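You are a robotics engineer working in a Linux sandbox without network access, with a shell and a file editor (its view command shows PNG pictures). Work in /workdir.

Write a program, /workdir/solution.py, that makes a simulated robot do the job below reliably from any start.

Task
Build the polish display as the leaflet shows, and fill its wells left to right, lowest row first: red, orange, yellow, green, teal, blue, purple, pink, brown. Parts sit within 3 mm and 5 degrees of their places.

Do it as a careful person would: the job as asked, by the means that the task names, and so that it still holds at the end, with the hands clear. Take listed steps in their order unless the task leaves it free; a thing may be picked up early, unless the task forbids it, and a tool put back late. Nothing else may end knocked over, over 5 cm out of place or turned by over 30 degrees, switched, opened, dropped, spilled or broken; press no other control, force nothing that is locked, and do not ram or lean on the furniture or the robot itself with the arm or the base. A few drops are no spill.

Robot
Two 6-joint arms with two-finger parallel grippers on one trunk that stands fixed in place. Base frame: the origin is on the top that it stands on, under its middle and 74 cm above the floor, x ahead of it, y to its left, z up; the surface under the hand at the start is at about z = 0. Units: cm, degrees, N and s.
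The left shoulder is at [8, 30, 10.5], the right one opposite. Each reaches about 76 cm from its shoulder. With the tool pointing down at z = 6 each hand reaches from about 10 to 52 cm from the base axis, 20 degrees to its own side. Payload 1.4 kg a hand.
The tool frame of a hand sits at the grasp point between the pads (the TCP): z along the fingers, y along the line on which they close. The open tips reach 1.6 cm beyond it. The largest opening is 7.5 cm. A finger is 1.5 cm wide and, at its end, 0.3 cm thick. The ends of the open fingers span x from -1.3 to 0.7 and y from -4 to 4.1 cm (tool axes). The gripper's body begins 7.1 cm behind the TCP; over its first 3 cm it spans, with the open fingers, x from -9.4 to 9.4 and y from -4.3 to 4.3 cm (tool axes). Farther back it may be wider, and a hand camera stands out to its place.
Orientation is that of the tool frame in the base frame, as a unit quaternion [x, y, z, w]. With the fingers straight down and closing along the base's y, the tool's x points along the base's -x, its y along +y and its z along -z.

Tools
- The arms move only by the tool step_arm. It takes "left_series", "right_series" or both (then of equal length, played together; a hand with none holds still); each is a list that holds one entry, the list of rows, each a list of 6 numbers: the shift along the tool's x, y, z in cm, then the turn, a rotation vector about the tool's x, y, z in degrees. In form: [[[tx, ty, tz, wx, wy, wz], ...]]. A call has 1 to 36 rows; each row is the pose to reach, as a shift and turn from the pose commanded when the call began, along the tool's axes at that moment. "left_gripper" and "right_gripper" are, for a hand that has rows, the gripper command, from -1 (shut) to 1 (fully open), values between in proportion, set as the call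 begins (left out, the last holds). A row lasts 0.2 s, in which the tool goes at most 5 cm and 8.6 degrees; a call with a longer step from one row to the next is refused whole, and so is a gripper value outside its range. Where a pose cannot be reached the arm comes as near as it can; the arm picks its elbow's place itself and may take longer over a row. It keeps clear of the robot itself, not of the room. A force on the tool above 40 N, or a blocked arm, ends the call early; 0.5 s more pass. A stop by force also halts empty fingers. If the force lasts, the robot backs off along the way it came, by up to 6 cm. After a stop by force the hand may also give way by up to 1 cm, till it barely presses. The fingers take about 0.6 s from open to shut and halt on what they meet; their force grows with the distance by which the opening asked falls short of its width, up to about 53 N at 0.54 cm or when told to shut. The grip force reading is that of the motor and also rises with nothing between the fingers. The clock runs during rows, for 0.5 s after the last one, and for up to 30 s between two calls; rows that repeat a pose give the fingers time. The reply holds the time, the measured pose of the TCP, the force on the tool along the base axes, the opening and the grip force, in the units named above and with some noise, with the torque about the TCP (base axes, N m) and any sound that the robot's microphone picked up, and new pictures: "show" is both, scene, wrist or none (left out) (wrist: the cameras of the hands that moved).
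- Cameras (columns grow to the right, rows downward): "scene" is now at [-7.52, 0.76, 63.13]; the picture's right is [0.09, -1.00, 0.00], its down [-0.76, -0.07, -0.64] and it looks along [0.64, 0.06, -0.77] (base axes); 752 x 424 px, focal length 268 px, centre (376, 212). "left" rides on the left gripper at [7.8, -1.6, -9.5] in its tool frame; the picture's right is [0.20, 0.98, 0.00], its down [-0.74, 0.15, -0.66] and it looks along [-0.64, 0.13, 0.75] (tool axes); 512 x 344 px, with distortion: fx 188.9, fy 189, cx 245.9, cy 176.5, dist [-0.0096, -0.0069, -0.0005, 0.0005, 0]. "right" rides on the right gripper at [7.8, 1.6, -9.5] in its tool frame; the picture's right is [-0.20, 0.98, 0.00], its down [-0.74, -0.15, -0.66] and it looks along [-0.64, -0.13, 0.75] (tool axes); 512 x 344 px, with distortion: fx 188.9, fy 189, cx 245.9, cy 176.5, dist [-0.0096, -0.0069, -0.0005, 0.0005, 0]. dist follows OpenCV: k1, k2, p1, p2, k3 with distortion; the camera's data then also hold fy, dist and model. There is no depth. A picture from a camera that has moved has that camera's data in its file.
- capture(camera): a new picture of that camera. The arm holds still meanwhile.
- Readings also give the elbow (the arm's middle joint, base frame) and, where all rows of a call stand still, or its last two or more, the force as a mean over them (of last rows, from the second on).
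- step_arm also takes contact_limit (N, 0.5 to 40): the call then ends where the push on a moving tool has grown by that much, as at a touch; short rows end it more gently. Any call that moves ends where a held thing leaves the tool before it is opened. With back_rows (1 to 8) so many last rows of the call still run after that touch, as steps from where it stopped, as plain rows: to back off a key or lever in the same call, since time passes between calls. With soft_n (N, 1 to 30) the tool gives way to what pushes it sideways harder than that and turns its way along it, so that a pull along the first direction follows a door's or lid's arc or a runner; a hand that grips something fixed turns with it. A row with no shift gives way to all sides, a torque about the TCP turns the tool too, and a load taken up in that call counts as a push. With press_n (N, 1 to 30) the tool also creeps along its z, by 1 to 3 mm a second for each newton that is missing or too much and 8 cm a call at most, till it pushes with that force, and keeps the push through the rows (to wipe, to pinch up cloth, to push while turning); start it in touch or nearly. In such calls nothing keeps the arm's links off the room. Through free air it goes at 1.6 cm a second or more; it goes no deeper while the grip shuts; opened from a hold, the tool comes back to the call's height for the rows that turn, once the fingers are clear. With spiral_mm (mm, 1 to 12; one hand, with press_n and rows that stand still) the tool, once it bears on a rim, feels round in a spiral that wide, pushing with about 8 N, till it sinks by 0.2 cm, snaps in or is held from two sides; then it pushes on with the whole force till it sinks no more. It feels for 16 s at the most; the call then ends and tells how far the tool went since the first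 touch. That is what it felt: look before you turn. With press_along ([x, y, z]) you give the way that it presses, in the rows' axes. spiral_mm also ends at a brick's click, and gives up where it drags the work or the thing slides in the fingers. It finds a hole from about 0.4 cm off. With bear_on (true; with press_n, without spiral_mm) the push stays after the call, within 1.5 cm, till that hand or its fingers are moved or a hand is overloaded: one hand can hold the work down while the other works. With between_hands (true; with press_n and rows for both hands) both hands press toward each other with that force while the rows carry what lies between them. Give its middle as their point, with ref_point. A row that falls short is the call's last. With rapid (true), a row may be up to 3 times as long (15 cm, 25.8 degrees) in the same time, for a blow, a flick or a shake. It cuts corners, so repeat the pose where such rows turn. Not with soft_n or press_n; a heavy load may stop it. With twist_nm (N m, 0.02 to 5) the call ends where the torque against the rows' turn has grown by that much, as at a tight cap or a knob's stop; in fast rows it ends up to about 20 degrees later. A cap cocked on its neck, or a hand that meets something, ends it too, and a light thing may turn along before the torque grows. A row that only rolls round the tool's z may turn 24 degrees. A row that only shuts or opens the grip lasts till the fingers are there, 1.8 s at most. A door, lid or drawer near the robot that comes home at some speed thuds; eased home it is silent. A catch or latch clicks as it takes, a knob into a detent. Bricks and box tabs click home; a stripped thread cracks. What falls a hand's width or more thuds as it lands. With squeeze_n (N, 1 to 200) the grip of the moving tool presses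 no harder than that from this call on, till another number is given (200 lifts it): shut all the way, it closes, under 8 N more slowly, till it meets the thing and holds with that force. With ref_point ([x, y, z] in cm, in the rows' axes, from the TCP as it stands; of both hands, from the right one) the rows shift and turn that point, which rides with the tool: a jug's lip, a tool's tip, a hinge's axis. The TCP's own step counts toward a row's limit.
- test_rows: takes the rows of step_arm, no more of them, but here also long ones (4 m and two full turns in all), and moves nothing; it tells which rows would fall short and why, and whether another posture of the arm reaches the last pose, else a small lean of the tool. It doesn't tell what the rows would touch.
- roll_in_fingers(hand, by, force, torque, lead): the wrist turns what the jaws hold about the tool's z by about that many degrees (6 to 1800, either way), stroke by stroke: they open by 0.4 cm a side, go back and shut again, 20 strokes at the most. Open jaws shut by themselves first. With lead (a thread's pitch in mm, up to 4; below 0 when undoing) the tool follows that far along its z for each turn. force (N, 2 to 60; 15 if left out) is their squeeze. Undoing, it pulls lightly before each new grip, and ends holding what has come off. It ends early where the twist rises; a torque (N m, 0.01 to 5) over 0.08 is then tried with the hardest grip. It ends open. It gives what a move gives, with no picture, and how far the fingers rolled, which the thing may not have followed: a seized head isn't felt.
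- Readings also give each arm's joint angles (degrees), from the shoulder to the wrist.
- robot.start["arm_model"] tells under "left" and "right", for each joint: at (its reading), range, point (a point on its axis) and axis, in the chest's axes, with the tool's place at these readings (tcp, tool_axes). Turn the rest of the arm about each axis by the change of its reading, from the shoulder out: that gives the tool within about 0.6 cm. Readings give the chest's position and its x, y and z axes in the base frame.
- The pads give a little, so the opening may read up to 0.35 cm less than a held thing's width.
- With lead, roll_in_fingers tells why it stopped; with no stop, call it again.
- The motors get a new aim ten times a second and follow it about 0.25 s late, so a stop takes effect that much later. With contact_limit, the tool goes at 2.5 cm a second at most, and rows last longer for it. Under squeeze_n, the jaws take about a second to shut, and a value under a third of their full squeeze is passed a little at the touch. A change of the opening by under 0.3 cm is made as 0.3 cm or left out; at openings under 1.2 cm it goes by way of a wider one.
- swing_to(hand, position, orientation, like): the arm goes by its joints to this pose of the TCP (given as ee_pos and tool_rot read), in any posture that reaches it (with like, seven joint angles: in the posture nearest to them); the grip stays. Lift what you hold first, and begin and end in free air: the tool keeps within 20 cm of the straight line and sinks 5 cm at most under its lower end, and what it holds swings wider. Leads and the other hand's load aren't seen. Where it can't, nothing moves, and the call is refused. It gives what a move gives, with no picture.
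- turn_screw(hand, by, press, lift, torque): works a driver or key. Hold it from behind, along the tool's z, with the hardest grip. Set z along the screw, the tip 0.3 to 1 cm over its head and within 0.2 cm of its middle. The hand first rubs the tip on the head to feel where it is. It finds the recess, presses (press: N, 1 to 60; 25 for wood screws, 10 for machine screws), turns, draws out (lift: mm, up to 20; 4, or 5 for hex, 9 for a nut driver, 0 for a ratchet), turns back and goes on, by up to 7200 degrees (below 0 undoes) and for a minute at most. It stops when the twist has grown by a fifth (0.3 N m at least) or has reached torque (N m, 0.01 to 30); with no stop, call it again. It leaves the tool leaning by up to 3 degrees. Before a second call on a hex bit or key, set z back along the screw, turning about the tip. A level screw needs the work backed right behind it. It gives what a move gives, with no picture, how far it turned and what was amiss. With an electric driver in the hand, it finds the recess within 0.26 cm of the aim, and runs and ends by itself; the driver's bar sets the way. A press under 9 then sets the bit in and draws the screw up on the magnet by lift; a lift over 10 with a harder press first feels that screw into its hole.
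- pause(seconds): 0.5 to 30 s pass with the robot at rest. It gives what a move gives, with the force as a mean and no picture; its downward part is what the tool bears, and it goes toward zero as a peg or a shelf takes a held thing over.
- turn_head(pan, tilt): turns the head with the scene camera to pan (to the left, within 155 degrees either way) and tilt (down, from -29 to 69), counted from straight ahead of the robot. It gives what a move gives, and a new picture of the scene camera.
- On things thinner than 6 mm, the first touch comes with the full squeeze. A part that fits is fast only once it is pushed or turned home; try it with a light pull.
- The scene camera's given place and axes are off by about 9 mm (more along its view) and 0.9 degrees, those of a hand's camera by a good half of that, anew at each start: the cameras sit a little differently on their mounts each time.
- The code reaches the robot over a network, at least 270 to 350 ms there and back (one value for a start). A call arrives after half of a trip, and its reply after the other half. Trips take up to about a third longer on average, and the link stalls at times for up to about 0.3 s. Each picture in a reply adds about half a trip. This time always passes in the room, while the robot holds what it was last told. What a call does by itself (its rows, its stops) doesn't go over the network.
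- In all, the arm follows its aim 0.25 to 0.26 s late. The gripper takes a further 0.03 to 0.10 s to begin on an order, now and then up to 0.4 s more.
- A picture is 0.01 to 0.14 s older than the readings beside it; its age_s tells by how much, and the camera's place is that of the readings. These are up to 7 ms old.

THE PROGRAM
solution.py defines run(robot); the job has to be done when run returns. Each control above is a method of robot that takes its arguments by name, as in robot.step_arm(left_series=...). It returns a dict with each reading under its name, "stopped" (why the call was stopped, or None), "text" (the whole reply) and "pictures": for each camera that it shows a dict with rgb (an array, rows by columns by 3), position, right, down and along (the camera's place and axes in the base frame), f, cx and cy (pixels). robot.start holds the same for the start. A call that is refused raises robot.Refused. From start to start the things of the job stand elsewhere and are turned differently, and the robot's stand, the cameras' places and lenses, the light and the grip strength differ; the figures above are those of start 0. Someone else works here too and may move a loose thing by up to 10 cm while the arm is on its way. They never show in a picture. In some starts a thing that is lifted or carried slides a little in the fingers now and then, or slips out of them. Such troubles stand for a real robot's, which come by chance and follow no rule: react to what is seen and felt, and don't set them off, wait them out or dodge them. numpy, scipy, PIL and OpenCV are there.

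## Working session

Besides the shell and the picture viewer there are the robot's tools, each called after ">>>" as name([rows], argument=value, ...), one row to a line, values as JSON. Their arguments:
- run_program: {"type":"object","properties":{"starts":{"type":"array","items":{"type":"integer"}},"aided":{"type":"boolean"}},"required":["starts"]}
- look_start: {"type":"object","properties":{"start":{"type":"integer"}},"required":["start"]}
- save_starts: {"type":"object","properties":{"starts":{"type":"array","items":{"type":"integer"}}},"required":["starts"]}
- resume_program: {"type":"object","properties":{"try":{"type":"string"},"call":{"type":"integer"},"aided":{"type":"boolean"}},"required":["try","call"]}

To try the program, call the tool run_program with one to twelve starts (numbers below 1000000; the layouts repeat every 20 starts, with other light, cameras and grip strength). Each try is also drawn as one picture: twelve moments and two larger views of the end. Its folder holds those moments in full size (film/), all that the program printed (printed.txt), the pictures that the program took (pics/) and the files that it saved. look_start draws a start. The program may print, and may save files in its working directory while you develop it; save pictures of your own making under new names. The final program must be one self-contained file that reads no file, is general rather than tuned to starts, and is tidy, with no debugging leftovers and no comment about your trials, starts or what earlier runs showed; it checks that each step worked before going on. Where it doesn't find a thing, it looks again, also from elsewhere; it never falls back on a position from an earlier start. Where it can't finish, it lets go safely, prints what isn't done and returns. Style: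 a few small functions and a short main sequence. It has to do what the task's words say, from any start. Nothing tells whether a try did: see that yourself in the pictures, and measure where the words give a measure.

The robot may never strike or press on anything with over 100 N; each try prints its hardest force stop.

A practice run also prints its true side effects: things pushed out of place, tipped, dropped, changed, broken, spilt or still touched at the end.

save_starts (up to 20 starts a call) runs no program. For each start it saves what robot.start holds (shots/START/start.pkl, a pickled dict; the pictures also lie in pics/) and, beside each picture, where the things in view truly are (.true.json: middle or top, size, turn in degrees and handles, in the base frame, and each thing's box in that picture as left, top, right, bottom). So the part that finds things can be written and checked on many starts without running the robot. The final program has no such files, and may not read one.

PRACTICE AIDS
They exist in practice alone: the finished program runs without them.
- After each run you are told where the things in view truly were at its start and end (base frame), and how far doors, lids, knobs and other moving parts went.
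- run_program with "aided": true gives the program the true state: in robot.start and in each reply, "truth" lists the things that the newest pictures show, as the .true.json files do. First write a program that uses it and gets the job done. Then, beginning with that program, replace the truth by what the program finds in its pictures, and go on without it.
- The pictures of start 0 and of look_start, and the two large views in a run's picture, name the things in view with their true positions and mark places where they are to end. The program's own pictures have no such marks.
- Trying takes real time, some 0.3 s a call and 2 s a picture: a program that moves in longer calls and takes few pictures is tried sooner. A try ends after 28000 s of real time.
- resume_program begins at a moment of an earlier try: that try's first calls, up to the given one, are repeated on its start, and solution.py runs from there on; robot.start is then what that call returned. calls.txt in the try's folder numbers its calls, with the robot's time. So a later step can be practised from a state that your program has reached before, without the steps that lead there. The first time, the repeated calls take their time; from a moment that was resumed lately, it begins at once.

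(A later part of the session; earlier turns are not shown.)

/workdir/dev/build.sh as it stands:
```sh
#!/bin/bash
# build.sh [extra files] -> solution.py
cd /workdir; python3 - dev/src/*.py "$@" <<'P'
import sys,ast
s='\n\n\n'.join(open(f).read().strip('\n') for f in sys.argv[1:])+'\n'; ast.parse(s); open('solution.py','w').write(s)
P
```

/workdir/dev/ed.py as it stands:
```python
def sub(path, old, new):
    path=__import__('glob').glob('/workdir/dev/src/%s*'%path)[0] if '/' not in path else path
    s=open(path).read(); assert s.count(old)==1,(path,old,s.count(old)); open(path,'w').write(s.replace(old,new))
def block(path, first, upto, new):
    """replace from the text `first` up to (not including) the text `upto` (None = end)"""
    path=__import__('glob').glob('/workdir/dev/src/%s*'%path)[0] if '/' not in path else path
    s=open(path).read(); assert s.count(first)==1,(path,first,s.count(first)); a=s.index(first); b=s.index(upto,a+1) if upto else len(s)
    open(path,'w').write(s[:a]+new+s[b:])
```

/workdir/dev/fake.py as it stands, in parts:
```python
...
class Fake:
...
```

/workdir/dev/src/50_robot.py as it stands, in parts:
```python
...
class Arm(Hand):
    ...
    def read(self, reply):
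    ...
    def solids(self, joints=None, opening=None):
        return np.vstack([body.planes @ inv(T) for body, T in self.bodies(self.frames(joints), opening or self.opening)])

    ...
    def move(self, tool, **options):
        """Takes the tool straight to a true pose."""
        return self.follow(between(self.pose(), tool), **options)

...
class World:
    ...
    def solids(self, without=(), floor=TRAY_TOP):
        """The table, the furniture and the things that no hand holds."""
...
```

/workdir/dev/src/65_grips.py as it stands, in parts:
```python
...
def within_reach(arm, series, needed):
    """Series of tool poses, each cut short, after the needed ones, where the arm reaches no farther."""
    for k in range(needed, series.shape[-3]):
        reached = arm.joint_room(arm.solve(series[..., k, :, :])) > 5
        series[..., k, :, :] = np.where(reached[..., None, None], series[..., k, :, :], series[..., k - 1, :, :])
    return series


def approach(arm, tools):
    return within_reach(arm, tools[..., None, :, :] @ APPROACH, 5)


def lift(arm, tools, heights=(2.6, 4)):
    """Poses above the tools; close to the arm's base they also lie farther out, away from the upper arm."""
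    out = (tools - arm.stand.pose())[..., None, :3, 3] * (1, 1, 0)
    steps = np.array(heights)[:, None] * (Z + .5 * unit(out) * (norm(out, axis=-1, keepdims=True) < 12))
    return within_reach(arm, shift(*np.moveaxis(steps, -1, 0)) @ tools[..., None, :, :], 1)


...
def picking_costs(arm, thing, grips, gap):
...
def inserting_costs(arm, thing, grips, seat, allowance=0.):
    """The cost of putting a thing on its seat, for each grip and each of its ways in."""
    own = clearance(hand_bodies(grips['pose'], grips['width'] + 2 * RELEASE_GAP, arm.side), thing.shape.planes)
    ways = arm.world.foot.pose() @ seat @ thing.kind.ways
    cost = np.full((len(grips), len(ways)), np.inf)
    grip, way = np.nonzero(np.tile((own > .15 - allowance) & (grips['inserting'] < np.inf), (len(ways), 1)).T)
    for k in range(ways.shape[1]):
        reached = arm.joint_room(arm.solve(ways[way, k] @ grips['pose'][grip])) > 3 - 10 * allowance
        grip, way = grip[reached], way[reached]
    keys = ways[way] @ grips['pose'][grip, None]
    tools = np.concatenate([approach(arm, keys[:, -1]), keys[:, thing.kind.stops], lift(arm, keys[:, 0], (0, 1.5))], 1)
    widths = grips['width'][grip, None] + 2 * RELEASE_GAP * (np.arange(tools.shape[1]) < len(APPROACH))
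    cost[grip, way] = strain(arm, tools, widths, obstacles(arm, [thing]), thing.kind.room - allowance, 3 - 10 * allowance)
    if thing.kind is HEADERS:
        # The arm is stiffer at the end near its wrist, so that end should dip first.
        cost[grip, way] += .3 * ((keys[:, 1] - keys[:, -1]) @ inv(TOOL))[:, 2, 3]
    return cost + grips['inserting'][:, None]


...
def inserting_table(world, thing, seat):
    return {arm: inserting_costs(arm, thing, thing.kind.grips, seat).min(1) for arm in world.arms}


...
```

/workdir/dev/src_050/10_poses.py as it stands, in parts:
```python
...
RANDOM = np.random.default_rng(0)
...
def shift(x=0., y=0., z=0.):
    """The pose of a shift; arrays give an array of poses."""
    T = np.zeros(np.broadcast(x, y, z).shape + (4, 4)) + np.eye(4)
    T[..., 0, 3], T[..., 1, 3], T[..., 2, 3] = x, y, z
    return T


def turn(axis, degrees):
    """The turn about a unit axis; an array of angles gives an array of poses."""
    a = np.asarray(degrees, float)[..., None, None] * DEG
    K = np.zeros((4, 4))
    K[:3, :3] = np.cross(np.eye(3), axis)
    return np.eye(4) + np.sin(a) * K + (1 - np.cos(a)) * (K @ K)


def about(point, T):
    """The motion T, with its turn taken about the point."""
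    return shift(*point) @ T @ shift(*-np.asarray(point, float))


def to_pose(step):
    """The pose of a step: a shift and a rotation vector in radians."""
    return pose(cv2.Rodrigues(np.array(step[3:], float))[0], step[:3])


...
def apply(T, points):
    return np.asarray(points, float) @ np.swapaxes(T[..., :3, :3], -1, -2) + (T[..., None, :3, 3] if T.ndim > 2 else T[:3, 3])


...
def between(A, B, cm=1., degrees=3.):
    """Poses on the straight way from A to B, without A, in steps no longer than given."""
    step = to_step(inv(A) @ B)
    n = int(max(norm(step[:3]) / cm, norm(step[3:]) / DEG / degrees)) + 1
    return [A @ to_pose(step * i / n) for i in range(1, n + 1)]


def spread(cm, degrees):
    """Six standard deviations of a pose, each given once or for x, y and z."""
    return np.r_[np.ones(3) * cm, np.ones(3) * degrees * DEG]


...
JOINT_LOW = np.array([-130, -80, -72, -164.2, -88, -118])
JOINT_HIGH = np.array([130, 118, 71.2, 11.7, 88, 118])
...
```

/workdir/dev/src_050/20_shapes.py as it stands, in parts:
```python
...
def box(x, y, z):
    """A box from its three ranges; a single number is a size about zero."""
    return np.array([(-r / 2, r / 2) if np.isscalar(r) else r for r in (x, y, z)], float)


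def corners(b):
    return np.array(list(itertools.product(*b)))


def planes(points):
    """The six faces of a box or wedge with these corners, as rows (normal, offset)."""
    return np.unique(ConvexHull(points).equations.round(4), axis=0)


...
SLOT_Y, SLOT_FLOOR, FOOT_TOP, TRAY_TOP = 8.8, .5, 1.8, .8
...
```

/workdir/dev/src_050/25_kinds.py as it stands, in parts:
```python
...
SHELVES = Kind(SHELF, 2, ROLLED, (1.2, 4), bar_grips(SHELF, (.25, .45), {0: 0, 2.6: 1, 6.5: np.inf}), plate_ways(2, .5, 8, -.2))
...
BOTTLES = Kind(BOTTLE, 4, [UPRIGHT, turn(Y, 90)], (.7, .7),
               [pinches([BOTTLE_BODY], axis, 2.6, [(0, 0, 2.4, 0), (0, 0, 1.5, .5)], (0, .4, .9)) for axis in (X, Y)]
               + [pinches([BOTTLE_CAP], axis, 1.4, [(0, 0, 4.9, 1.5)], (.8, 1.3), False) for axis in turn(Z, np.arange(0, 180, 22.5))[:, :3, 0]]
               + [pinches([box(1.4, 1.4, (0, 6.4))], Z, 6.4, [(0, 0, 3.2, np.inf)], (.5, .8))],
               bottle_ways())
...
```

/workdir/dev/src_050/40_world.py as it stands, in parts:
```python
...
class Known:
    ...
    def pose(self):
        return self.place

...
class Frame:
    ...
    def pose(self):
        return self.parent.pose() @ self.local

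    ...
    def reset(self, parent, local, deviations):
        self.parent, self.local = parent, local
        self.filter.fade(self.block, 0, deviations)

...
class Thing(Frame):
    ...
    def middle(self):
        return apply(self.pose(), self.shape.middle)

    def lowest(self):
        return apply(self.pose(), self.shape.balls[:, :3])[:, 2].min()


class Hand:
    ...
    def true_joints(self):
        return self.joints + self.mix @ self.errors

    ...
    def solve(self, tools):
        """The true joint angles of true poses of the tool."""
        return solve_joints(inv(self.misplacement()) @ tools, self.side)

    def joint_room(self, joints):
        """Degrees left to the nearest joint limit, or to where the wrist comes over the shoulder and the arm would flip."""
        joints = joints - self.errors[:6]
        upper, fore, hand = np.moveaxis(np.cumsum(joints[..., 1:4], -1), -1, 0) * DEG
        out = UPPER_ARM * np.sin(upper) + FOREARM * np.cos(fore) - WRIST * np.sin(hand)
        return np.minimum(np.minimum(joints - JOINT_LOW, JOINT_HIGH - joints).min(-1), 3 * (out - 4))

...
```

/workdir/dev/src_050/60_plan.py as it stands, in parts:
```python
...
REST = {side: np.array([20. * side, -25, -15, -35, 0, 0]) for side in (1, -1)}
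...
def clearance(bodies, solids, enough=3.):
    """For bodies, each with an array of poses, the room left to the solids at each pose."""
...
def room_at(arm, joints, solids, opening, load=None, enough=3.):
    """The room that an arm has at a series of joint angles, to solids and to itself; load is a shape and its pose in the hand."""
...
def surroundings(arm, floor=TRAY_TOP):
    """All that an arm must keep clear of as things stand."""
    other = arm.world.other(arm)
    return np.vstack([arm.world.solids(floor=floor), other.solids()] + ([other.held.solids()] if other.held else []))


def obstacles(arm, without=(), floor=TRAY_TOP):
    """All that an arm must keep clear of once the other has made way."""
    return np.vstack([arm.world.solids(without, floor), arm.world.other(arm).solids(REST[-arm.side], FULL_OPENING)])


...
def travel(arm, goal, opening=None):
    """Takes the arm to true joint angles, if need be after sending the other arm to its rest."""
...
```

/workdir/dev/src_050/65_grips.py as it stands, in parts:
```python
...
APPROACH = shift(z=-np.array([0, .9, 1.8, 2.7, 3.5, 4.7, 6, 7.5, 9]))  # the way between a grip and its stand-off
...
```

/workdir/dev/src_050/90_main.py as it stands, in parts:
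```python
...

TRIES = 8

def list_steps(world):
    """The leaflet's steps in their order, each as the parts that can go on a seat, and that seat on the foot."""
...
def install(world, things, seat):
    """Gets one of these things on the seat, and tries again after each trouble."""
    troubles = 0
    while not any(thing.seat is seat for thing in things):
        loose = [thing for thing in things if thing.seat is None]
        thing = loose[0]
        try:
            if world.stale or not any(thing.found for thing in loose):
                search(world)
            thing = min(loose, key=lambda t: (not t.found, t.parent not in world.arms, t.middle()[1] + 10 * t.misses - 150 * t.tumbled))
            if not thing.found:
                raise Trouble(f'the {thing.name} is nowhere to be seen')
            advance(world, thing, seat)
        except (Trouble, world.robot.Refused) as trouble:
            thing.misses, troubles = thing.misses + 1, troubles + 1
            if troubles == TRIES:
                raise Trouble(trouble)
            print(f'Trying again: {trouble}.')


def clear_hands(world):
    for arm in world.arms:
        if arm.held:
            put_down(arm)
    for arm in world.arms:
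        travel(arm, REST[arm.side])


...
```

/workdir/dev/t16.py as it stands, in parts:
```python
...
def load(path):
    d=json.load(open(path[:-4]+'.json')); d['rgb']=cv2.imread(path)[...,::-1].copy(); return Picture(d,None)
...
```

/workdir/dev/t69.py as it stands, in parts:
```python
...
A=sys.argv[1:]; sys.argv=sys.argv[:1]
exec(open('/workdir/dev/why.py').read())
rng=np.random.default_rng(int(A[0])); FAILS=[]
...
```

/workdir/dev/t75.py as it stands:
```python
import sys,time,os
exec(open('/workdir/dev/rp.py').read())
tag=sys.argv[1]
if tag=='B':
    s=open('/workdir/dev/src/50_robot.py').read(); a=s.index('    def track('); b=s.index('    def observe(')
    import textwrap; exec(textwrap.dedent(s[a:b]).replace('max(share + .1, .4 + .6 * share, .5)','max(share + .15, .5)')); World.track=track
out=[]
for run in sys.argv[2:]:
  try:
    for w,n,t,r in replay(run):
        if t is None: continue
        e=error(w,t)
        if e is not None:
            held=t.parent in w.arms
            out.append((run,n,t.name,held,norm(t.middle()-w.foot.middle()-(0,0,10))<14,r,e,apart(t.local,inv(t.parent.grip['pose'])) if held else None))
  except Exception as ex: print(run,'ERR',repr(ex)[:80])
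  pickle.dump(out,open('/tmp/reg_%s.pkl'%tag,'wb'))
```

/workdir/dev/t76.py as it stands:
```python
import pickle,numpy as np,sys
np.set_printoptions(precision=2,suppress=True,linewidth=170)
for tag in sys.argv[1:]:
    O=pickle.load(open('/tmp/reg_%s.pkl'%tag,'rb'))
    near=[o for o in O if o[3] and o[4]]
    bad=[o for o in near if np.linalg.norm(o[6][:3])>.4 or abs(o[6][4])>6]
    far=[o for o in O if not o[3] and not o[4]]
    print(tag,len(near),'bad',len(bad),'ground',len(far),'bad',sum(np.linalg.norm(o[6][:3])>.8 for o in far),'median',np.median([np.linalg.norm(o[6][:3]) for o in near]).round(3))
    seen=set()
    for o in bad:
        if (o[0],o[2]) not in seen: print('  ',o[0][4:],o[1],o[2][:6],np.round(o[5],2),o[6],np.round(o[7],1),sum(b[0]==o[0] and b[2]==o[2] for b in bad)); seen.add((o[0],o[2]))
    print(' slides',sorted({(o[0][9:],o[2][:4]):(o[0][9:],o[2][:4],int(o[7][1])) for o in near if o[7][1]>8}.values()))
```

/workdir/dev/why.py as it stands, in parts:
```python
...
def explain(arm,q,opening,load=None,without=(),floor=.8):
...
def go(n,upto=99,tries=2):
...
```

```bash
cd /workdir; cat > dev/synth.py <<'E'
# synthetic layouts through the kinematic stand-in: python3 dev/synth.py first last
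import sys
A=sys.argv[1:]; sys.argv=sys.argv[:1]
exec(open('/workdir/dev/why.py').read())
find_route=_fr
LAY={k:v for k,v in pickle.load(open('/workdir/dev/layouts.pkl','rb')).items() if k not in (7,9)}
def flat(T,shape,z):
    k=np.abs(T[2,:3]).argmax(); up=np.sign(T[2,k])*T[:3,k]; ax=np.cross(up,Z)
    T=about(apply(T,shape.middle),to_pose(np.r_[0,0,0,ax]))@T; low=apply(T,shape.balls[:,:3])[:,2].min()
    return shift(z=(z if z is not None else .8*(low>.4))-low)@T
def survey(w):
    g=np.random.default_rng(w.n); keys=list(LAY)
    while True:
        a,b=LAY[g.choice(keys)],LAY[g.choice(keys)]; c=LAY[g.choice(keys)][1][:2,3]+g.normal(size=2)*(.7,2.5)
        P=[shift(min(62,c[0]+g.uniform(22.5,27)),c[1]+g.uniform(-6,6),13.3)@turn(Z,g.uniform(-6,2))@turn(Y,-60),shift(*c)@turn(Z,g.normal()*4)]
        for i,t in list(enumerate(w.things))[2:]:
            src=a
            if t.kind is SHELVES:
                k=i-4; src=a if k==2 else b; T=sorted(src[4:7],key=lambda T:T[1,3])[k]
            elif t.kind is BOTTLES: src=b; T=b[i]
            else: T=a[i]
            T=flat(T,t.shape,None); d=c-src[1][:2,3]; m=apply(T,t.shape.middle)
            stray=t.kind is BOTTLES and (m[2]<3.6 or abs(T[2,2])<.5)
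            if stray: d=d*(0,1)+g.normal(size=2)*(1,3); T=about(m,turn(Z,g.uniform(0,360)))@T; d[0]=min(d[0],57-m[0])
            P.append(shift(*d)@T)
        order=g.permutation(9) if g.random()<.5 else np.arange(9); P[8:17]=[P[8+k] for k in order]
        for t,T in zip(w.things,P): t.reset(w.ground,T,spread(.01,.1)); t.found=True
        bases=np.vstack([planes(corners(box((-4,11.5),(y-6,y+6),20)))[None] for y in (30,-30)])
        if all(clearance([(t.shape,t.pose()[None])],np.vstack([w.solids([t],floor=-9),bases]))[0]>(1 if t.kind is BOTTLES else .3) for t in w.things[2:]): break
    for a in w.arms:
        a.move(shift(0,-2*a.side,6)@a.pose()@turn(Y,-20)); travel(a,REST[a.side])
def make(n):
    rb=Fake(0); w=World(rb); w.n=n; steps=list_steps(w); survey(w); return w,steps
TR=[]
_print=print
def print(*a,**k): TR.append(' '.join(map(str,a)).replace('Trying again: ','').replace(' bottle','').replace('the ',''))
for n in (range(int(A[0]),int(A[1])) if len(A)==2 else []):
    t0=time.time(); TR.clear(); LOG=[]; w,steps=make(n); res='ok'
    try:
        for things,seat in steps: install(w,things,seat)
        clear_hands(w)
    except Trouble as e: t=next(t for t in things if t.seat is None or t is things[-1]); res='FAIL %s at %s'%(e,t.middle().round(0))
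    _print(n,'%ds'%(time.time()-t0),res,'foot',w.foot.middle()[:2].round(0),*['%dx %s'%(TR.count(x),x) for x in dict.fromkeys(TR)],flush=True)
E
export OMP_NUM_THREADS=1 OPENBLAS_NUM_THREADS=1; (timeout 3000 python3 dev/synth.py 0 50 > /tmp/s0.txt 2>&1 & timeout 3000 python3 dev/synth.py 50 100 > /tmp/s1.txt 2>&1; wait) > /dev/null 2>&1 &
sleep 240; cat /tmp/s0.txt /tmp/s1.txt
```

```text
0 25s ok foot [37. 13.]
1 26s ok foot [35.  4.]
2 24s ok foot [39. 10.]
3 27s ok foot [36. 11.]
4 28s ok foot [35. 10.]
5 25s ok foot [37. 26.]
6 31s ok foot [37.  5.]
7 26s ok foot [36.  9.]
50 27s ok foot [31.  5.]
51 33s ok foot [35.  2.]
52 25s ok foot [38. 12.]
53 27s ok foot [38. 20.]
54 27s ok foot [35.  8.]
55 29s ok foot [38.  7.]
56 26s ok foot [39. 25.]
57 27s ok foot [37. 15.]
```

```bash
cd /workdir; cat > dev/t80.py <<'E'
import sys
A=sys.argv[1:]; sys.argv=sys.argv[:1]
exec(open('/workdir/dev/why.py').read())
_cr=creep
def creep(arm,tool,thing,least):
    try: _cr(arm,tool,thing,least)
    except Trouble:
        J=np.vstack([arm.true_joints(),arm.solve(np.array(between(arm.pose(),tool)))]); fl=min(TRAY_TOP,thing.lowest()); r=room_at(arm,J,surroundings(arm,fl),arm.opening)
        print(arm.name,least,r.round(2),arm.joint_room(J).round(0),explain(arm,J[r.argmin()],arm.opening,floor=fl)); raise
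go(int(A[0]),tries=3)
E
OMP_NUM_THREADS=1 python3 dev/t80.py 11
```

```text
left -0.10000000000000009 [ 0.45 -0.2   0.41  1.06  1.71  1.72  1.19] [46. 46. 46. 45. 45. 44. 44.] (array([-47.,  31., -26., -40., -31., -36.]), [(-0.2, 'cam', 'shelf5'), (0.87, 'cam', 'side panel2'), (2.77, 'cam', 'shelf4')])
that grip no longer fits the red bottle
left -0.10000000000000009 [ 0.45 -0.2   0.41  1.06  1.71  1.72  1.19] [46. 46. 46. 45. 45. 44. 44.] (array([-47.,  31., -26., -40., -31., -36.]), [(-0.2, 'cam', 'shelf5'), (0.87, 'cam', 'side panel2'), (2.77, 'cam', 'shelf4')])
that grip no longer fits the red bottle
```

```bash
sleep 570; cat /tmp/s0.txt /tmp/s1.txt | grep -v "ok foot \[[0-9. ]*\]$"; cat /tmp/s0.txt /tmp/s1.txt | wc -l
```

```text
11 29s ok foot [38.  9.] 1x that grip cannot bring shelf to its seat.
58 73s ok foot [34. -2.]
63 188s FAIL no grip fits the orange bottle at [ 56. -12.   1.] foot [31. 12.] 7x no grip fits orange.
67 25s ok foot [37. -0.]
52
```

```bash
sleep 575; cat /tmp/s0.txt /tmp/s1.txt | grep -v "ok foot \[[0-9. ]*\]$"; cat /tmp/s0.txt /tmp/s1.txt | wc -l
```

```text
11 29s ok foot [38.  9.] 1x that grip cannot bring shelf to its seat.
31 46s ok foot [31.  6.] 1x green has to make way for red.
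58 73s ok foot [34. -2.]
63 188s FAIL no grip fits the orange bottle at [ 56. -12.   1.] foot [31. 12.] 7x no grip fits orange.
67 25s ok foot [37. -0.]
76 172s FAIL no grip fits the orange bottle at [ 56. -11.   1.] foot [32. 10.] 7x no grip fits orange.
84
```

```bash
cd /workdir; sed -i 's/^TRIES = 8/TRIES = 10/' dev/src/90_main.py; while pgrep -f synth.py >/dev/null; do sleep 5; done;  cat /tmp/s0.txt /tmp/s1.txt | grep -v "ok foot \[[0-9. ]*\]$" | tail -4; cat /tmp/s0.txt /tmp/s1.txt | wc -l
R="039_start13 039_start14 039_start16 039_start18 040_start20 040_start21 040_start23 040_start25 041_start31 041_start32 048_start26 048_start50 048_start57 050_start55 050_start59 050_start66 050_start86"
export OMP_NUM_THREADS=1 OPENBLAS_NUM_THREADS=1; (python3 dev/t75.py C $R & python3 dev/t75.py D 051_start66 051_start101 051_start102 051_start103; wait); python3 dev/t76.py C D
```

```text
Still running in the background as job /tmp/bash_jobs.1000/a819fcc00249 (pid 21185).
```

```bash
cat /tmp/bash_jobs.1000/a819fcc00249/stdout; pgrep -af "synth.py|t75" | cut -c1-100; wc -l /tmp/s0.txt /tmp/s1.txt
```

```text
21005 timeout 3000 python3 dev/synth.py 50 100
  50 /tmp/s0.txt
  38 /tmp/s1.txt
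  88 total
```

```bash
cd /workdir; pkill -f synth.py; cat > dev/t81.py <<'E'
import sys,faulthandler
N=int(sys.argv[1]); sys.argv=sys.argv[:1]
exec(open('/workdir/dev/synth.py').read())
faulthandler.dump_traceback_later(100,exit=True)
w,steps=make(N); LOG=[]; _print('made',flush=True)
_adv=advance
def advance(w,t,seat): _print(t.name[:6],t.parent in w.arms and t.parent.name[0],end='; ',flush=True); _adv(w,t,seat)
for things,seat in steps: install(w,things,seat)
_print(LOG,TR)
E
OMP_NUM_THREADS=1 python3 dev/t81.py 88 2>&1 | cut -c1-1500
```

```text
made
side p False; side p l; side p False; side p l; shelf False; shelf r; shelf False; shelf r; shelf False; shelf l; rail False; rail l; red bo False; red bo r; orange False; orange r; yellow False; yellow r; green  False; green  r; teal b False; teal b r; blue b False; blue b r; purple False; purple r; pink b False; pink b r; brown  False; brown  l; header False; header l; header r; ['L0.8/45@0', 'L0.8/45@0', 'R4.2/15@0', 'R4.2/15@-0', 'L4.2/15@-0', 'L1.6/15@-0', 'R2.6/30@0', 'R2.6/15@-0', 'R2.6/15@0', 'R2.6/30@1', 'R2.6/60@0', 'R2.6/30@0', 'R2.6/30@0', 'R2.6/30@-1', 'Lc1.4/45@0', 'L1.6/15@0', 'R1.6/75@-6'] []
```

```bash
cd /workdir; kill -- -$(cat /tmp/bash_jobs.1000/a819fcc00249/pid); tail -2 /tmp/s1.txt; cat > dev/t81.py <<'E'
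import sys,faulthandler
N,S0,S1=map(int,sys.argv[1:4]); sys.argv=sys.argv[:1]
exec(open('/workdir/dev/synth.py').read())
for s in range(S0,S1):
    faulthandler.dump_traceback_later(90,exit=True); RANDOM=np.random.default_rng(s)
    w,steps=make(N); LOG=[]; TR.clear()
    try:
        for things,seat in steps: install(w,things,seat)
        clear_hands(w)
    finally: _print(s,len(LOG),TR,flush=True)
E
export OMP_NUM_THREADS=1; (python3 dev/t81.py 88 1 15 2>&1 | cut -c1-200 & python3 dev/t81.py 88 15 30 2>&1 | cut -c1-200; wait) | tr '\n' ';'
```

```text
86 34s ok foot [38. 17.]
87 36s ok foot [31. 14.]
1 17 [];2 17 [];3 17 [];4 17 [];5 17 [];6 17 [];7 17 [];8 17 [];9 17 [];10 17 [];11 17 [];12 17 [];13 17 [];14 17 [];15 17 [];16 17 [];17 17 [];18 17 [];19 17 [];20 17 [];21 17 [];22 17 [];23 17 [];24 17 [];25 17 [];26 17 [];27 17 [];28 17 [];29 17 [];
```

```bash
cd /workdir; sed -i 's/^    t0=time.time(); TR.clear(); LOG=\[\];/    __import__("faulthandler").dump_traceback_later(400,exit=True); TRIES=8; pickle.dump(RANDOM,open("\/tmp\/rng_%d.pkl"%n,"wb")); t0=time.time(); TR.clear(); LOG=[];/' dev/synth.py
R="039_start13 039_start14 039_start16 039_start18 040_start20 040_start21 040_start23 040_start25 041_start31 041_start32 048_start26 048_start50 048_start57 050_start55 050_start59 050_start66 050_start86"
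export OMP_NUM_THREADS=1 OPENBLAS_NUM_THREADS=1; (python3 dev/synth.py 50 90 > /tmp/s1.txt 2>&1 & python3 dev/t75.py C $R; python3 dev/t75.py D 051_start66 051_start101 051_start102 051_start103; wait); python3 dev/t76.py C D; tail -22 /tmp/s1.txt | cut -c1-150
```

```text
Still running in the background as job /tmp/bash_jobs.1000/c9a24e641ed0 (pid 21988).
```

```bash
cat /tmp/bash_jobs.1000/c9a24e641ed0/stdout | grep -v "ok foot"
```

```text
C 1085 bad 9 ground 946 bad 10 median 0.105
   start14 35 side p [  0.76 287.  ] [ 0.05  0.4  -0.07 -0.27 -0.33] [0.2 0.7] 3
   start66 329 teal b [  0.32 106.  ] [ 0.58  0.2   0.96 -0.93 -9.85] [0.2 0.2] 3
   start66 515 pink b [  0.67 108.  ] [-0.14  0.05  0.17  0.93 -6.8 ] [0.2 1.5] 3
 slides [('25', 'red ', 17), ('55', 'oran', 16), ('66', 'blue', 32), ('66', 'teal', 26)]
D 246 bad 0 ground 208 bad 3 median 0.102
 slides []
76 166s FAIL no grip fits the orange bottle at [ 56. -11.   1.] foot [32. 10.] 7x no grip fits orange.
Timeout (0:06:40)!
Thread 0x00007fb8b50db780 (most recent call first):
  File "/workdir/dev/src/60_plan.py", line 17 in clearance
  File "/workdir/dev/src/60_plan.py", line 34 in room_at
  File "/workdir/dev/src/65_grips.py", line 35 in strain
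  File "/workdir/dev/src/65_grips.py", line 98 in find_handover
  File "/workdir/dev/src/65_grips.py", line 108 in plan_handover
  File "/workdir/dev/src/65_grips.py", line 131 in plan_pick
  File "/workdir/dev/src/65_grips.py", line 142 in find_blocker
  File "/workdir/dev/src/70_skills.py", line 247 in fetch
  File "/workdir/dev/src/70_skills.py", line 264 in advance
  File "/workdir/dev/src/90_main.py", line 32 in install
  File "/workdir/dev/synth.py", line 40 in <module>
```

```bash
cd /workdir; cat > dev/t82.py <<'E'
import sys,faulthandler
N=int(sys.argv[1]); sys.argv=sys.argv[:1]
exec(open('/workdir/dev/synth.py').read())
RANDOM=pickle.load(open('/tmp/rng_%d.pkl'%N,'rb'))
faulthandler.dump_traceback_later(200,exit=True)
w,steps=make(N); LOG=[]
def find_blocker(w,t,seat,gap):
    _print(LOG,TR,t.name,t.middle(),t.pose()[:3,2],'foot',w.foot.middle())
    G=t.kind.grips; I=inserting_table(w,t,seat); P=np.array([picking_costs(arm,t,G,gap) for arm in w.arms])
    _print('picks',np.isfinite(P).sum(1),'inserts',[np.isfinite(I[a]).sum() for a in w.arms])
    for a in w.arms:
        for k in np.argsort(I[a])[:min(8,np.isfinite(I[a]).sum())]: _print(a.name,G[k]['width'],G[k]['pose'][:3,3].round(1),G[k]['pose'][:3,2].round(2),I[a][k].round(1))
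    _print([a.true_joints().round(0) for a in w.arms]); sys.exit()
for things,seat in steps: install(w,things,seat)
_print(LOG,TR)
E
OMP_NUM_THREADS=1 python3 dev/t82.py 88 2>&1 | cut -c1-700
```

```text
Traceback (most recent call last):
  File "/workdir/dev/t82.py", line 4, in <module>
    RANDOM=pickle.load(open('/tmp/rng_%d.pkl'%N,'rb'))
                       ~~~~^^^^^^^^^^^^^^^^^^^^^^^^^^
FileNotFoundError: [Errno 2] No such file or directory: '/tmp/rng_88.pkl'
```

```bash
cd /workdir; ls /tmp/rng_* | tail -2; N=$(ls /tmp/rng_* | tail -1 | tr -dc 0-9); OMP_NUM_THREADS=1 python3 dev/t82.py $N 2>&1 | cut -c1-700
```

```text
/tmp/rng_84.pkl
/tmp/rng_85.pkl
['L0.8/45@0', 'L0.8/45@0', 'L4.2/15@-0', 'L4.2/0@0'] [] shelf [34.57 45.2   1.6 ] [-0. -0.  1.] foot [37.81 25.34  0.9 ]
picks [23  0] inserts [np.int64(0), np.int64(0)]
[array([-16.,  11., -17.,   5.,   0., -78.]), array([ 80.,  14.,   7., -78., -41., -74.])]
```

```bash
cd /workdir; cat > dev/t83.py <<'E'
import sys
XS=[float(a) for a in sys.argv[1].split(',')]; YS=[float(a) for a in sys.argv[2].split(',')]; AL=float(sys.argv[3]); sys.argv=sys.argv[:1]
exec(open('/workdir/dev/synth.py').read())
for x,y,yaw in itertools.product(XS,YS,(-9,0,9)):
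    w=World(Fake(0)); steps=list_steps(w); w.foot.reset(w.ground,shift(x,y)@turn(Z,yaw),spread(0,0)); w.foot.found=True
    L=w.things[0]; L.reset(w.ground,shift(min(62,x+23),y,13.3)@turn(Z,-2)@turn(Y,-60),spread(0,0)); L.found=True; out=[]
    for things,seat in steps:
        t=next(t for t in things if t.seat is None)
        n=[int(np.isfinite(inserting_costs(a,t,t.kind.grips,seat,AL).min(1)).sum()) for a in w.arms]
        if sum(n)<4: out.append('%s%.0f:%s'%(t.name[:3],seat[0,3],n))
        t.seat=seat; t.found=True; t.reset(w.foot,seat,spread(0,0))
    if out: _print(x,y,yaw,*out,flush=True)
E
export OMP_NUM_THREADS=1; (python3 dev/t83.py 30.5,35,39.5 -2,2,6,11 0 > /tmp/a.txt & python3 dev/t83.py 30.5,35,39.5 16,20,23,26 0 > /tmp/b.txt; wait); cat /tmp/a.txt /tmp/b.txt
```

```text
30.5 -2.0 -9 sid0:[1, 1] sid0:[1, 1]
30.5 -2.0 0 sid0:[1, 1] sid0:[1, 1]
30.5 -2.0 9 sid0:[1, 1] sid0:[1, 1]
30.5 2.0 -9 sid0:[1, 1] sid0:[1, 1]
30.5 2.0 0 sid0:[1, 1] sid0:[1, 1]
30.5 2.0 9 sid0:[1, 1] sid0:[1, 1]
30.5 6.0 -9 sid0:[1, 1] sid0:[1, 1]
30.5 6.0 0 sid0:[1, 1] sid0:[1, 1]
30.5 6.0 9 sid0:[1, 1] sid0:[1, 1]
30.5 11.0 -9 sid0:[1, 0] sid0:[1, 1]
30.5 11.0 0 sid0:[1, 0] sid0:[1, 1]
30.5 11.0 9 sid0:[1, 0] sid0:[1, 1]
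35.0 -2.0 -9 sid0:[1, 1] sid0:[1, 1]
35.0 -2.0 0 sid0:[1, 1] sid0:[1, 1]
35.0 -2.0 9 sid0:[1, 1] sid0:[1, 1]
35.0 2.0 -9 sid0:[1, 1] sid0:[1, 1]
35.0 2.0 0 sid0:[1, 1] sid0:[1, 1]
35.0 2.0 9 sid0:[1, 1] sid0:[1, 1]
35.0 6.0 -9 sid0:[1, 0] sid0:[1, 1]
35.0 6.0 0 sid0:[1, 1] sid0:[1, 1]
35.0 6.0 9 sid0:[1, 1] sid0:[1, 1]
35.0 11.0 -9 sid0:[1, 0] sid0:[1, 1]
35.0 11.0 0 sid0:[1, 0] sid0:[1, 1]
35.0 11.0 9 sid0:[1, 0] sid0:[1, 1]
39.5 -2.0 -9 sid0:[1, 1] sid0:[1, 1]
39.5 -2.0 0 sid0:[1, 1] sid0:[1, 1]
39.5 -2.0 9 sid0:[1, 1] sid0:[0, 1]
39.5 2.0 -9 sid0:[1, 0] sid0:[1, 1]
39.5 2.0 0 sid0:[1, 1] sid0:[1, 1]
39.5 2.0 9 sid0:[1, 1] sid0:[1, 1]
39.5 6.0 -9 sid0:[1, 0] sid0:[1, 1]
39.5 6.0 0 sid0:[1, 0] sid0:[1, 1]
39.5 6.0 9 sid0:[1, 0] sid0:[1, 1]
39.5 11.0 -9 sid0:[1, 0] sid0:[1, 1]
39.5 11.0 0 sid0:[1, 0] sid0:[1, 1]
39.5 11.0 9 sid0:[1, 0] sid0:[1, 1]
30.5 16.0 -9 sid0:[1, 0] sid0:[1, 1]
30.5 16.0 0 sid0:[1, 0] sid0:[1, 1]
30.5 16.0 9 sid0:[1, 0] sid0:[1, 1]
30.5 20.0 -9 sid0:[1, 0] sid0:[1, 1]
30.5 20.0 0 sid0:[1, 0] sid0:[1, 1]
30.5 20.0 9 sid0:[1, 0] sid0:[1, 1]
30.5 23.0 -9 sid0:[1, 0] sid0:[1, 1]
30.5 23.0 0 sid0:[1, 0] sid0:[1, 1]
30.5 23.0 9 sid0:[1, 0] sid0:[1, 1]
30.5 26.0 -9 sid0:[1, 0] sid0:[1, 0]
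30.5 26.0 0 sid0:[1, 0] sid0:[1, 0]
30.5 26.0 9 sid0:[1, 0] sid0:[1, 1]
35.0 16.0 -9 sid0:[1, 0] sid0:[1, 1]
35.0 16.0 0 sid0:[1, 0] sid0:[1, 1]
35.0 16.0 9 sid0:[1, 0] sid0:[1, 1]
35.0 20.0 -9 sid0:[1, 0] sid0:[1, 1]
35.0 20.0 0 sid0:[1, 0] sid0:[1, 1]
35.0 20.0 9 sid0:[1, 0] sid0:[1, 1]
35.0 23.0 -9 sid0:[1, 0] sid0:[1, 0] she5:[2, 0]
35.0 23.0 0 sid0:[1, 0] sid0:[1, 1]
35.0 23.0 9 sid0:[1, 0] sid0:[1, 1]
35.0 26.0 -9 sid0:[1, 0] sid0:[1, 0]
35.0 26.0 0 sid0:[1, 0] sid0:[1, 0]
35.0 26.0 9 sid0:[1, 0] sid0:[1, 0]
39.5 16.0 -9 sid0:[1, 0] sid0:[1, 1] she5:[0, 0]
39.5 16.0 0 sid0:[1, 0] sid0:[1, 1]
39.5 16.0 9 sid0:[1, 0] sid0:[1, 1]
39.5 20.0 -9 sid0:[1, 0] sid0:[1, 1] she5:[0, 0]
39.5 20.0 0 sid0:[1, 0] sid0:[1, 1]
39.5 20.0 9 sid0:[1, 0] sid0:[1, 1]
39.5 23.0 -9 sid0:[1, 0] sid0:[1, 0] she5:[0, 0]
39.5 23.0 0 sid0:[1, 0] sid0:[1, 0]
39.5 23.0 9 sid0:[1, 0] sid0:[1, 0]
39.5 26.0 -9 sid0:[1, 0] sid0:[1, 0] she5:[0, 0]
39.5 26.0 0 sid0:[1, 0] sid0:[1, 0] she5:[0, 0]
39.5 26.0 9 sid0:[1, 0] sid0:[1, 0]
```

```bash
cd /workdir; cat > dev/t84.py <<'E'
import sys
A_=sys.argv[1:]; sys.argv=sys.argv[:1]
exec(open('/workdir/dev/synth.py').read())
def scene(x,y,yaw,upto):
    w=World(Fake(0)); steps=list_steps(w); w.foot.reset(w.ground,shift(x,y)@turn(Z,yaw),spread(0,0)); w.foot.found=True
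    L=w.things[0]; L.reset(w.ground,shift(min(62,x+23),y,13.3)@turn(Z,-2)@turn(Y,-60),spread(0,0)); L.found=True
    for k,(things,seat) in enumerate(steps):
        t=next(t for t in things if t.seat is None)
        if k==upto: return w,t,seat
        t.seat=seat; t.found=True; t.reset(w.foot,seat,spread(0,0))
for a in A_:
    x,y,yaw,k=map(float,a.split(',')); w,t,seat=scene(x,y,yaw,k); G=t.kind.grips; arm=w.left
    G=G[G['inserting']<np.inf]; fine=np.concatenate([G.copy() for _ in range(3)])
    for j,d in enumerate((-5,0,5)): fine['pose'][j*len(G):(j+1)*len(G)]=G['pose']@about((0,0,1.3),turn(Y,d))
    for al in (0,.2):
        C=inserting_costs(arm,t,fine,seat,al).min(1); out=[]
        for i in np.argsort(C)[:min(7,np.isfinite(C).sum())]:
            g=fine[i]; P=g['pose']; J=arm.solve(w.foot.pose()@seat@t.kind.ways@P); jr=arm.joint_room(J).min(1).max()
            out.append('%.1f/%d@%.1f c%.1f j%.0f'%(g['width'],np.degrees(np.arccos(-P[2,2])),P[1,3] if k>1 else P[0,3],C[i],jr))
        _print(a,al,np.isfinite(C).sum(),'; '.join(out))
E
OMP_NUM_THREADS=1 python3 dev/t84.py 39.5,16,-9,4 39.5,23,-9,4 39.5,26,0,4 38.8,16,-6,4 35,10,0,4 39.5,20,-9,0 39.5,2,0,1
```

```text
39.5,16,-9,4 0 8 4.2/35@2.0 c6.8 j12; 4.2/34@-2.0 c6.8 j12; 4.2/40@-1.9 c7.6 j12; 4.2/39@1.9 c7.6 j12; 4.2/35@1.9 c7.6 j11; 4.2/34@-1.9 c7.6 j11; 4.2/40@-1.8 c8.1 j12
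39.5,16,-9,4 0.2 16 4.2/35@2.0 c6.8 j12; 4.2/34@-2.0 c6.8 j12; 4.2/29@-2.1 c7.2 j11; 4.2/30@2.0 c7.2 j11; 4.2/24@-2.2 c7.3 j9; 4.2/25@2.2 c7.3 j9; 4.2/40@-1.9 c7.4 j12
39.5,23,-9,4 0 0 
39.5,23,-9,4 0.2 0 
39.5,26,0,4 0 0 
39.5,26,0,4 0.2 6 4.2/20@2.2 c7.4 j9; 4.2/20@-2.2 c7.4 j9; 4.2/29@-2.1 c7.4 j9; 4.2/30@2.0 c7.4 j9; 4.2/24@-2.2 c7.4 j9; 4.2/25@2.2 c7.4 j9
38.8,16,-6,4 0 26 4.2/29@0.5 c5.7 j12; 4.2/30@-0.6 c5.7 j12; 4.2/34@-2.0 c5.7 j15; 4.2/35@2.0 c5.7 j15; 4.2/29@-2.1 c5.8 j14; 4.2/30@2.0 c5.8 j14; 4.2/34@0.6 c6.0 j13
38.8,16,-6,4 0.2 38 4.2/29@0.5 c5.6 j12; 4.2/30@-0.6 c5.6 j12; 4.2/34@-2.0 c5.6 j15; 4.2/35@2.0 c5.6 j15; 4.2/20@0.4 c5.7 j10; 4.2/20@-0.4 c5.7 j10; 4.2/29@-2.1 c5.8 j14
35,10,0,4 0 56 4.2/20@0.4 c3.7 j17; 4.2/20@-0.4 c3.7 j17; 4.2/15@0.3 c4.1 j14; 4.2/15@-0.3 c4.1 j14; 4.2/24@0.4 c4.2 j20; 4.2/25@-0.4 c4.2 j20; 4.2/20@0.4 c4.2 j17
35,10,0,4 0.2 60 4.2/20@0.4 c3.7 j17; 4.2/20@-0.4 c3.7 j17; 4.2/15@0.3 c4.0 j14; 4.2/15@-0.3 c4.0 j14; 4.2/24@0.4 c4.1 j20; 4.2/25@-0.4 c4.1 j20; 4.2/20@0.4 c4.2 j17
39.5,20,-9,0 0 5 0.8/40@3.7 c1.8 j52; 0.8/45@3.6 c1.9 j46; 0.8/50@3.5 c1.9 j40; 0.8/50@4.9 c2.4 j45; 0.8/55@5.1 c3.0 j40
39.5,20,-9,0 0.2 5 0.8/40@3.7 c1.8 j52; 0.8/45@3.6 c1.8 j46; 0.8/50@3.5 c1.9 j40; 0.8/50@4.9 c2.3 j45; 0.8/55@5.1 c3.0 j40
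39.5,2,0,1 0 5 0.8/50@3.5 c2.3 j42; 0.8/45@3.6 c2.3 j35; 0.8/40@3.7 c2.4 j26; 0.8/50@4.9 c2.8 j37; 0.8/55@5.1 c3.5 j43
39.5,2,0,1 0.2 5 0.8/50@3.5 c2.3 j42; 0.8/45@3.6 c2.3 j35; 0.8/40@3.7 c2.3 j26; 0.8/50@4.9 c2.8 j37; 0.8/55@5.1 c3.4 j43
```

```bash
cd /workdir; cat > dev/t85.py <<'E'
import sys
B_=sys.argv[1:]; sys.argv=sys.argv[:1]
exec(open('/workdir/dev/t84.py').read())
for a in B_:
    x,y,yaw,k=map(float,a.split(',')); w,t,seat=scene(x,y,yaw,k); G=t.kind.grips
    for arm in w.arms:
        rows=[]
        for g in G:
            P=g['pose']; way=t.kind.ways[0]; keys=w.foot.pose()@seat@way@P
            jr=arm.joint_room(arm.solve(keys)).min()
            if jr<-3 or P[2,2]>.3: continue
            tools=np.concatenate([approach(arm,keys[-1]),keys[t.kind.stops],lift(arm,keys[0],(0,1.5))]); J=arm.solve(tools); js=arm.joint_room(J)
            op=g['width']+.7*(np.arange(len(J))<9); R=np.array([room_at(arm,J[i:i+1],obstacles(arm,[t]),op[i])[0] for i in range(len(J))])
            i=R.argmin(); rows.append((min(R.min(),js.min()/10),'%.1f/%d@%.1f ins%s jr%.0f js%.0f(%d,j%d) room%.2f(%d) %s'%(g['width'],np.degrees(np.arccos(-P[2,2])),P[1,3],g['inserting'].round(0),jr,js.min(),js.argmin(),np.minimum(J[js.argmin()]-JOINT_LOW,JOINT_HIGH-J[js.argmin()]).argmin(),R.min(),i,explain(arm,J[i],op[i],without=[t])[1][0][1:])))
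        for r in sorted(rows)[::-1][:9]: _print(a,arm.name,r[1])
E
OMP_NUM_THREADS=1 python3 dev/t85.py 39.5,23,-9,4 39.5,26,0,4
```

```text
39.5,23,-9,4 left 4.2/15@-6.2 insinf jr10 js3(4,j3) room1.20(0) ('f+', 'side panel3')
39.5,23,-9,4 left 4.2/15@-6.2 insinf jr10 js2(4,j3) room1.26(0) ('f+', 'side panel3')
39.5,23,-9,4 left 4.2/15@6.2 insinf jr8 js1(4,j3) room1.20(0) ('f+', 'side panel2')
39.5,23,-9,4 left 4.2/15@6.2 insinf jr8 js0(4,j3) room1.26(0) ('f+', 'side panel2')
39.5,23,-9,4 left 4.2/0@-2.6 ins2.0 jr6 js-1(4,j3) room0.57(0) ('cam', 'side panel3')
39.5,23,-9,4 left 4.2/0@6.5 insinf jr6 js-1(4,j3) room0.80(0) ('palm', 'side panel2')
39.5,23,-9,4 left 4.2/0@2.6 ins2.0 jr6 js-1(4,j3) room1.20(0) ('palm', 'side panel3')
39.5,23,-9,4 left 4.2/0@-6.5 insinf jr6 js-1(4,j3) room0.80(0) ('palm', 'side panel3')
39.5,23,-9,4 left 4.2/15@-2.3 ins3.0 jr6 js-2(4,j3) room-0.14(0) ('f+', 'side panel3')
39.5,23,-9,4 right 4.2/89@-7.8 insinf jr35 js28(8,j3) room-0.23(2) ('f-', 'side panel3')
39.5,23,-9,4 right 1.6/89@-7.8 insinf jr30 js24(8,j3) room-0.25(3) ('f-', 'side panel3')
39.5,23,-9,4 right 1.6/89@-7.8 insinf jr20 js14(8,j3) room-0.25(3) ('f+', 'side panel3')
39.5,23,-9,4 right 1.6/89@-7.6 insinf jr9 js6(4,j4) room-0.28(3) ('f-', 'side panel3')
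39.5,23,-9,4 right 1.6/89@-7.5 insinf jr30 js24(8,j3) room-0.30(0) ('f+', 'side panel3')
39.5,23,-9,4 right 1.6/89@-7.5 insinf jr20 js14(8,j3) room-0.30(0) ('f+', 'side panel3')
39.5,23,-9,4 right 4.2/89@-3.9 ins5.0 jr40 js31(8,j3) room-0.32(5) ('f-', 'side panel3')
39.5,23,-9,4 right 1.6/89@-3.9 ins5.0 jr30 js27(8,j3) room-0.32(5) ('f-', 'side panel3')
39.5,23,-9,4 right 4.2/89@-3.7 ins5.0 jr40 js31(8,j3) room-0.33(3) ('f-', 'side panel3')
39.5,26,0,4 left 4.2/15@-6.2 insinf jr12 js5(4,j3) room1.20(0) ('f+', 'side panel3')
39.5,26,0,4 left 4.2/15@-6.2 insinf jr11 js4(4,j3) room1.26(0) ('f+', 'side panel3')
39.5,26,0,4 left 4.2/29@-2.1 ins3.0 jr9 js1(4,j3) room1.62(0) ('palm', 'side panel3')
39.5,26,0,4 left 4.2/29@-2.0 ins3.0 jr9 js1(4,j3) room1.76(0) ('palm', 'side panel3')
39.5,26,0,4 left 4.2/15@6.2 insinf jr8 js0(4,j3) room1.20(0) ('f+', 'side panel2')
39.5,26,0,4 left 4.2/15@0.3 ins2.0 jr7 js-0(4,j3) room0.78(0) ('palm', 'side panel3')
39.5,26,0,4 left 4.2/15@6.2 insinf jr7 js-0(4,j3) room1.26(0) ('f+', 'side panel2')
39.5,26,0,4 left 4.2/0@6.5 insinf jr7 js-0(4,j3) room0.80(0) ('palm', 'side panel2')
39.5,26,0,4 left 4.2/0@-2.6 ins2.0 jr7 js-0(4,j3) room0.57(0) ('cam', 'side panel3')
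39.5,26,0,4 right 4.2/89@-7.8 insinf jr37 js28(8,j4) room-0.23(2) ('f-', 'side panel3')
39.5,26,0,4 right 1.6/89@-7.8 insinf jr30 js26(8,j4) room-0.25(3) ('f-', 'side panel3')
39.5,26,0,4 right 1.6/89@-7.8 insinf jr20 js20(9,j5) room-0.25(3) ('f+', 'side panel3')
39.5,26,0,4 right 1.6/89@-7.5 insinf jr30 js26(8,j4) room-0.30(0) ('f+', 'side panel3')
39.5,26,0,4 right 1.6/89@-7.5 insinf jr20 js20(9,j5) room-0.30(0) ('f+', 'side panel3')
39.5,26,0,4 right 4.2/89@-3.9 ins5.0 jr40 js33(8,j4) room-0.32(5) ('f-', 'side panel3')
39.5,26,0,4 right 1.6/89@-3.9 ins5.0 jr30 js30(0,j5) room-0.32(5) ('f-', 'side panel3')
39.5,26,0,4 right 4.2/89@-3.7 ins5.0 jr40 js33(8,j4) room-0.33(3) ('f-', 'side panel3')
39.5,26,0,4 right 4.2/75@-7.8 insinf jr41 js34(8,j4) room-0.34(1) ('f-', 'side panel3')
```

```bash
cd /workdir; python3 - <<'E'
exec(open('/workdir/dev/ed.py').read())
sub('65',"""def approach(arm, tools):
    return within_reach(arm, tools[..., None, :, :] @ APPROACH, 5)""","""def approach(arm, tools, needed=5):
    return within_reach(arm, tools[..., None, :, :] @ APPROACH, needed)""")
sub('65',"""    tools = np.concatenate([approach(arm, keys[:, -1]), keys""","""    retreat = approach(arm, keys[:, -1], 3 if thing.kind is SHELVES else 5)
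    tools = np.concatenate([retreat, keys""")
E
sed -i 's/if sum(n)<4:/if sum(n)<(1 if t.kind is PANELS else 4):/' dev/t83.py
export OMP_NUM_THREADS=1; (python3 dev/t83.py 38,39.5,41 16,20,23,26 0 > /tmp/a.txt & python3 dev/t83.py 29,39.5,41 -4,0,5,11 0 > /tmp/b.txt; wait); cat /tmp/a.txt /tmp/b.txt
```

```text
39.5 23.0 -9 she5:[2, 0]
41.0 20.0 -9 she5:[0, 0]
41.0 23.0 -9 she5:[0, 0]
41.0 26.0 -9 she5:[0, 0]
```

```bash
cd /workdir; dev/build.sh dev/x_dbg.py; df -h /workdir | tail -1
```

```text
/dev/vda        252G   13G   69G  15% /
```

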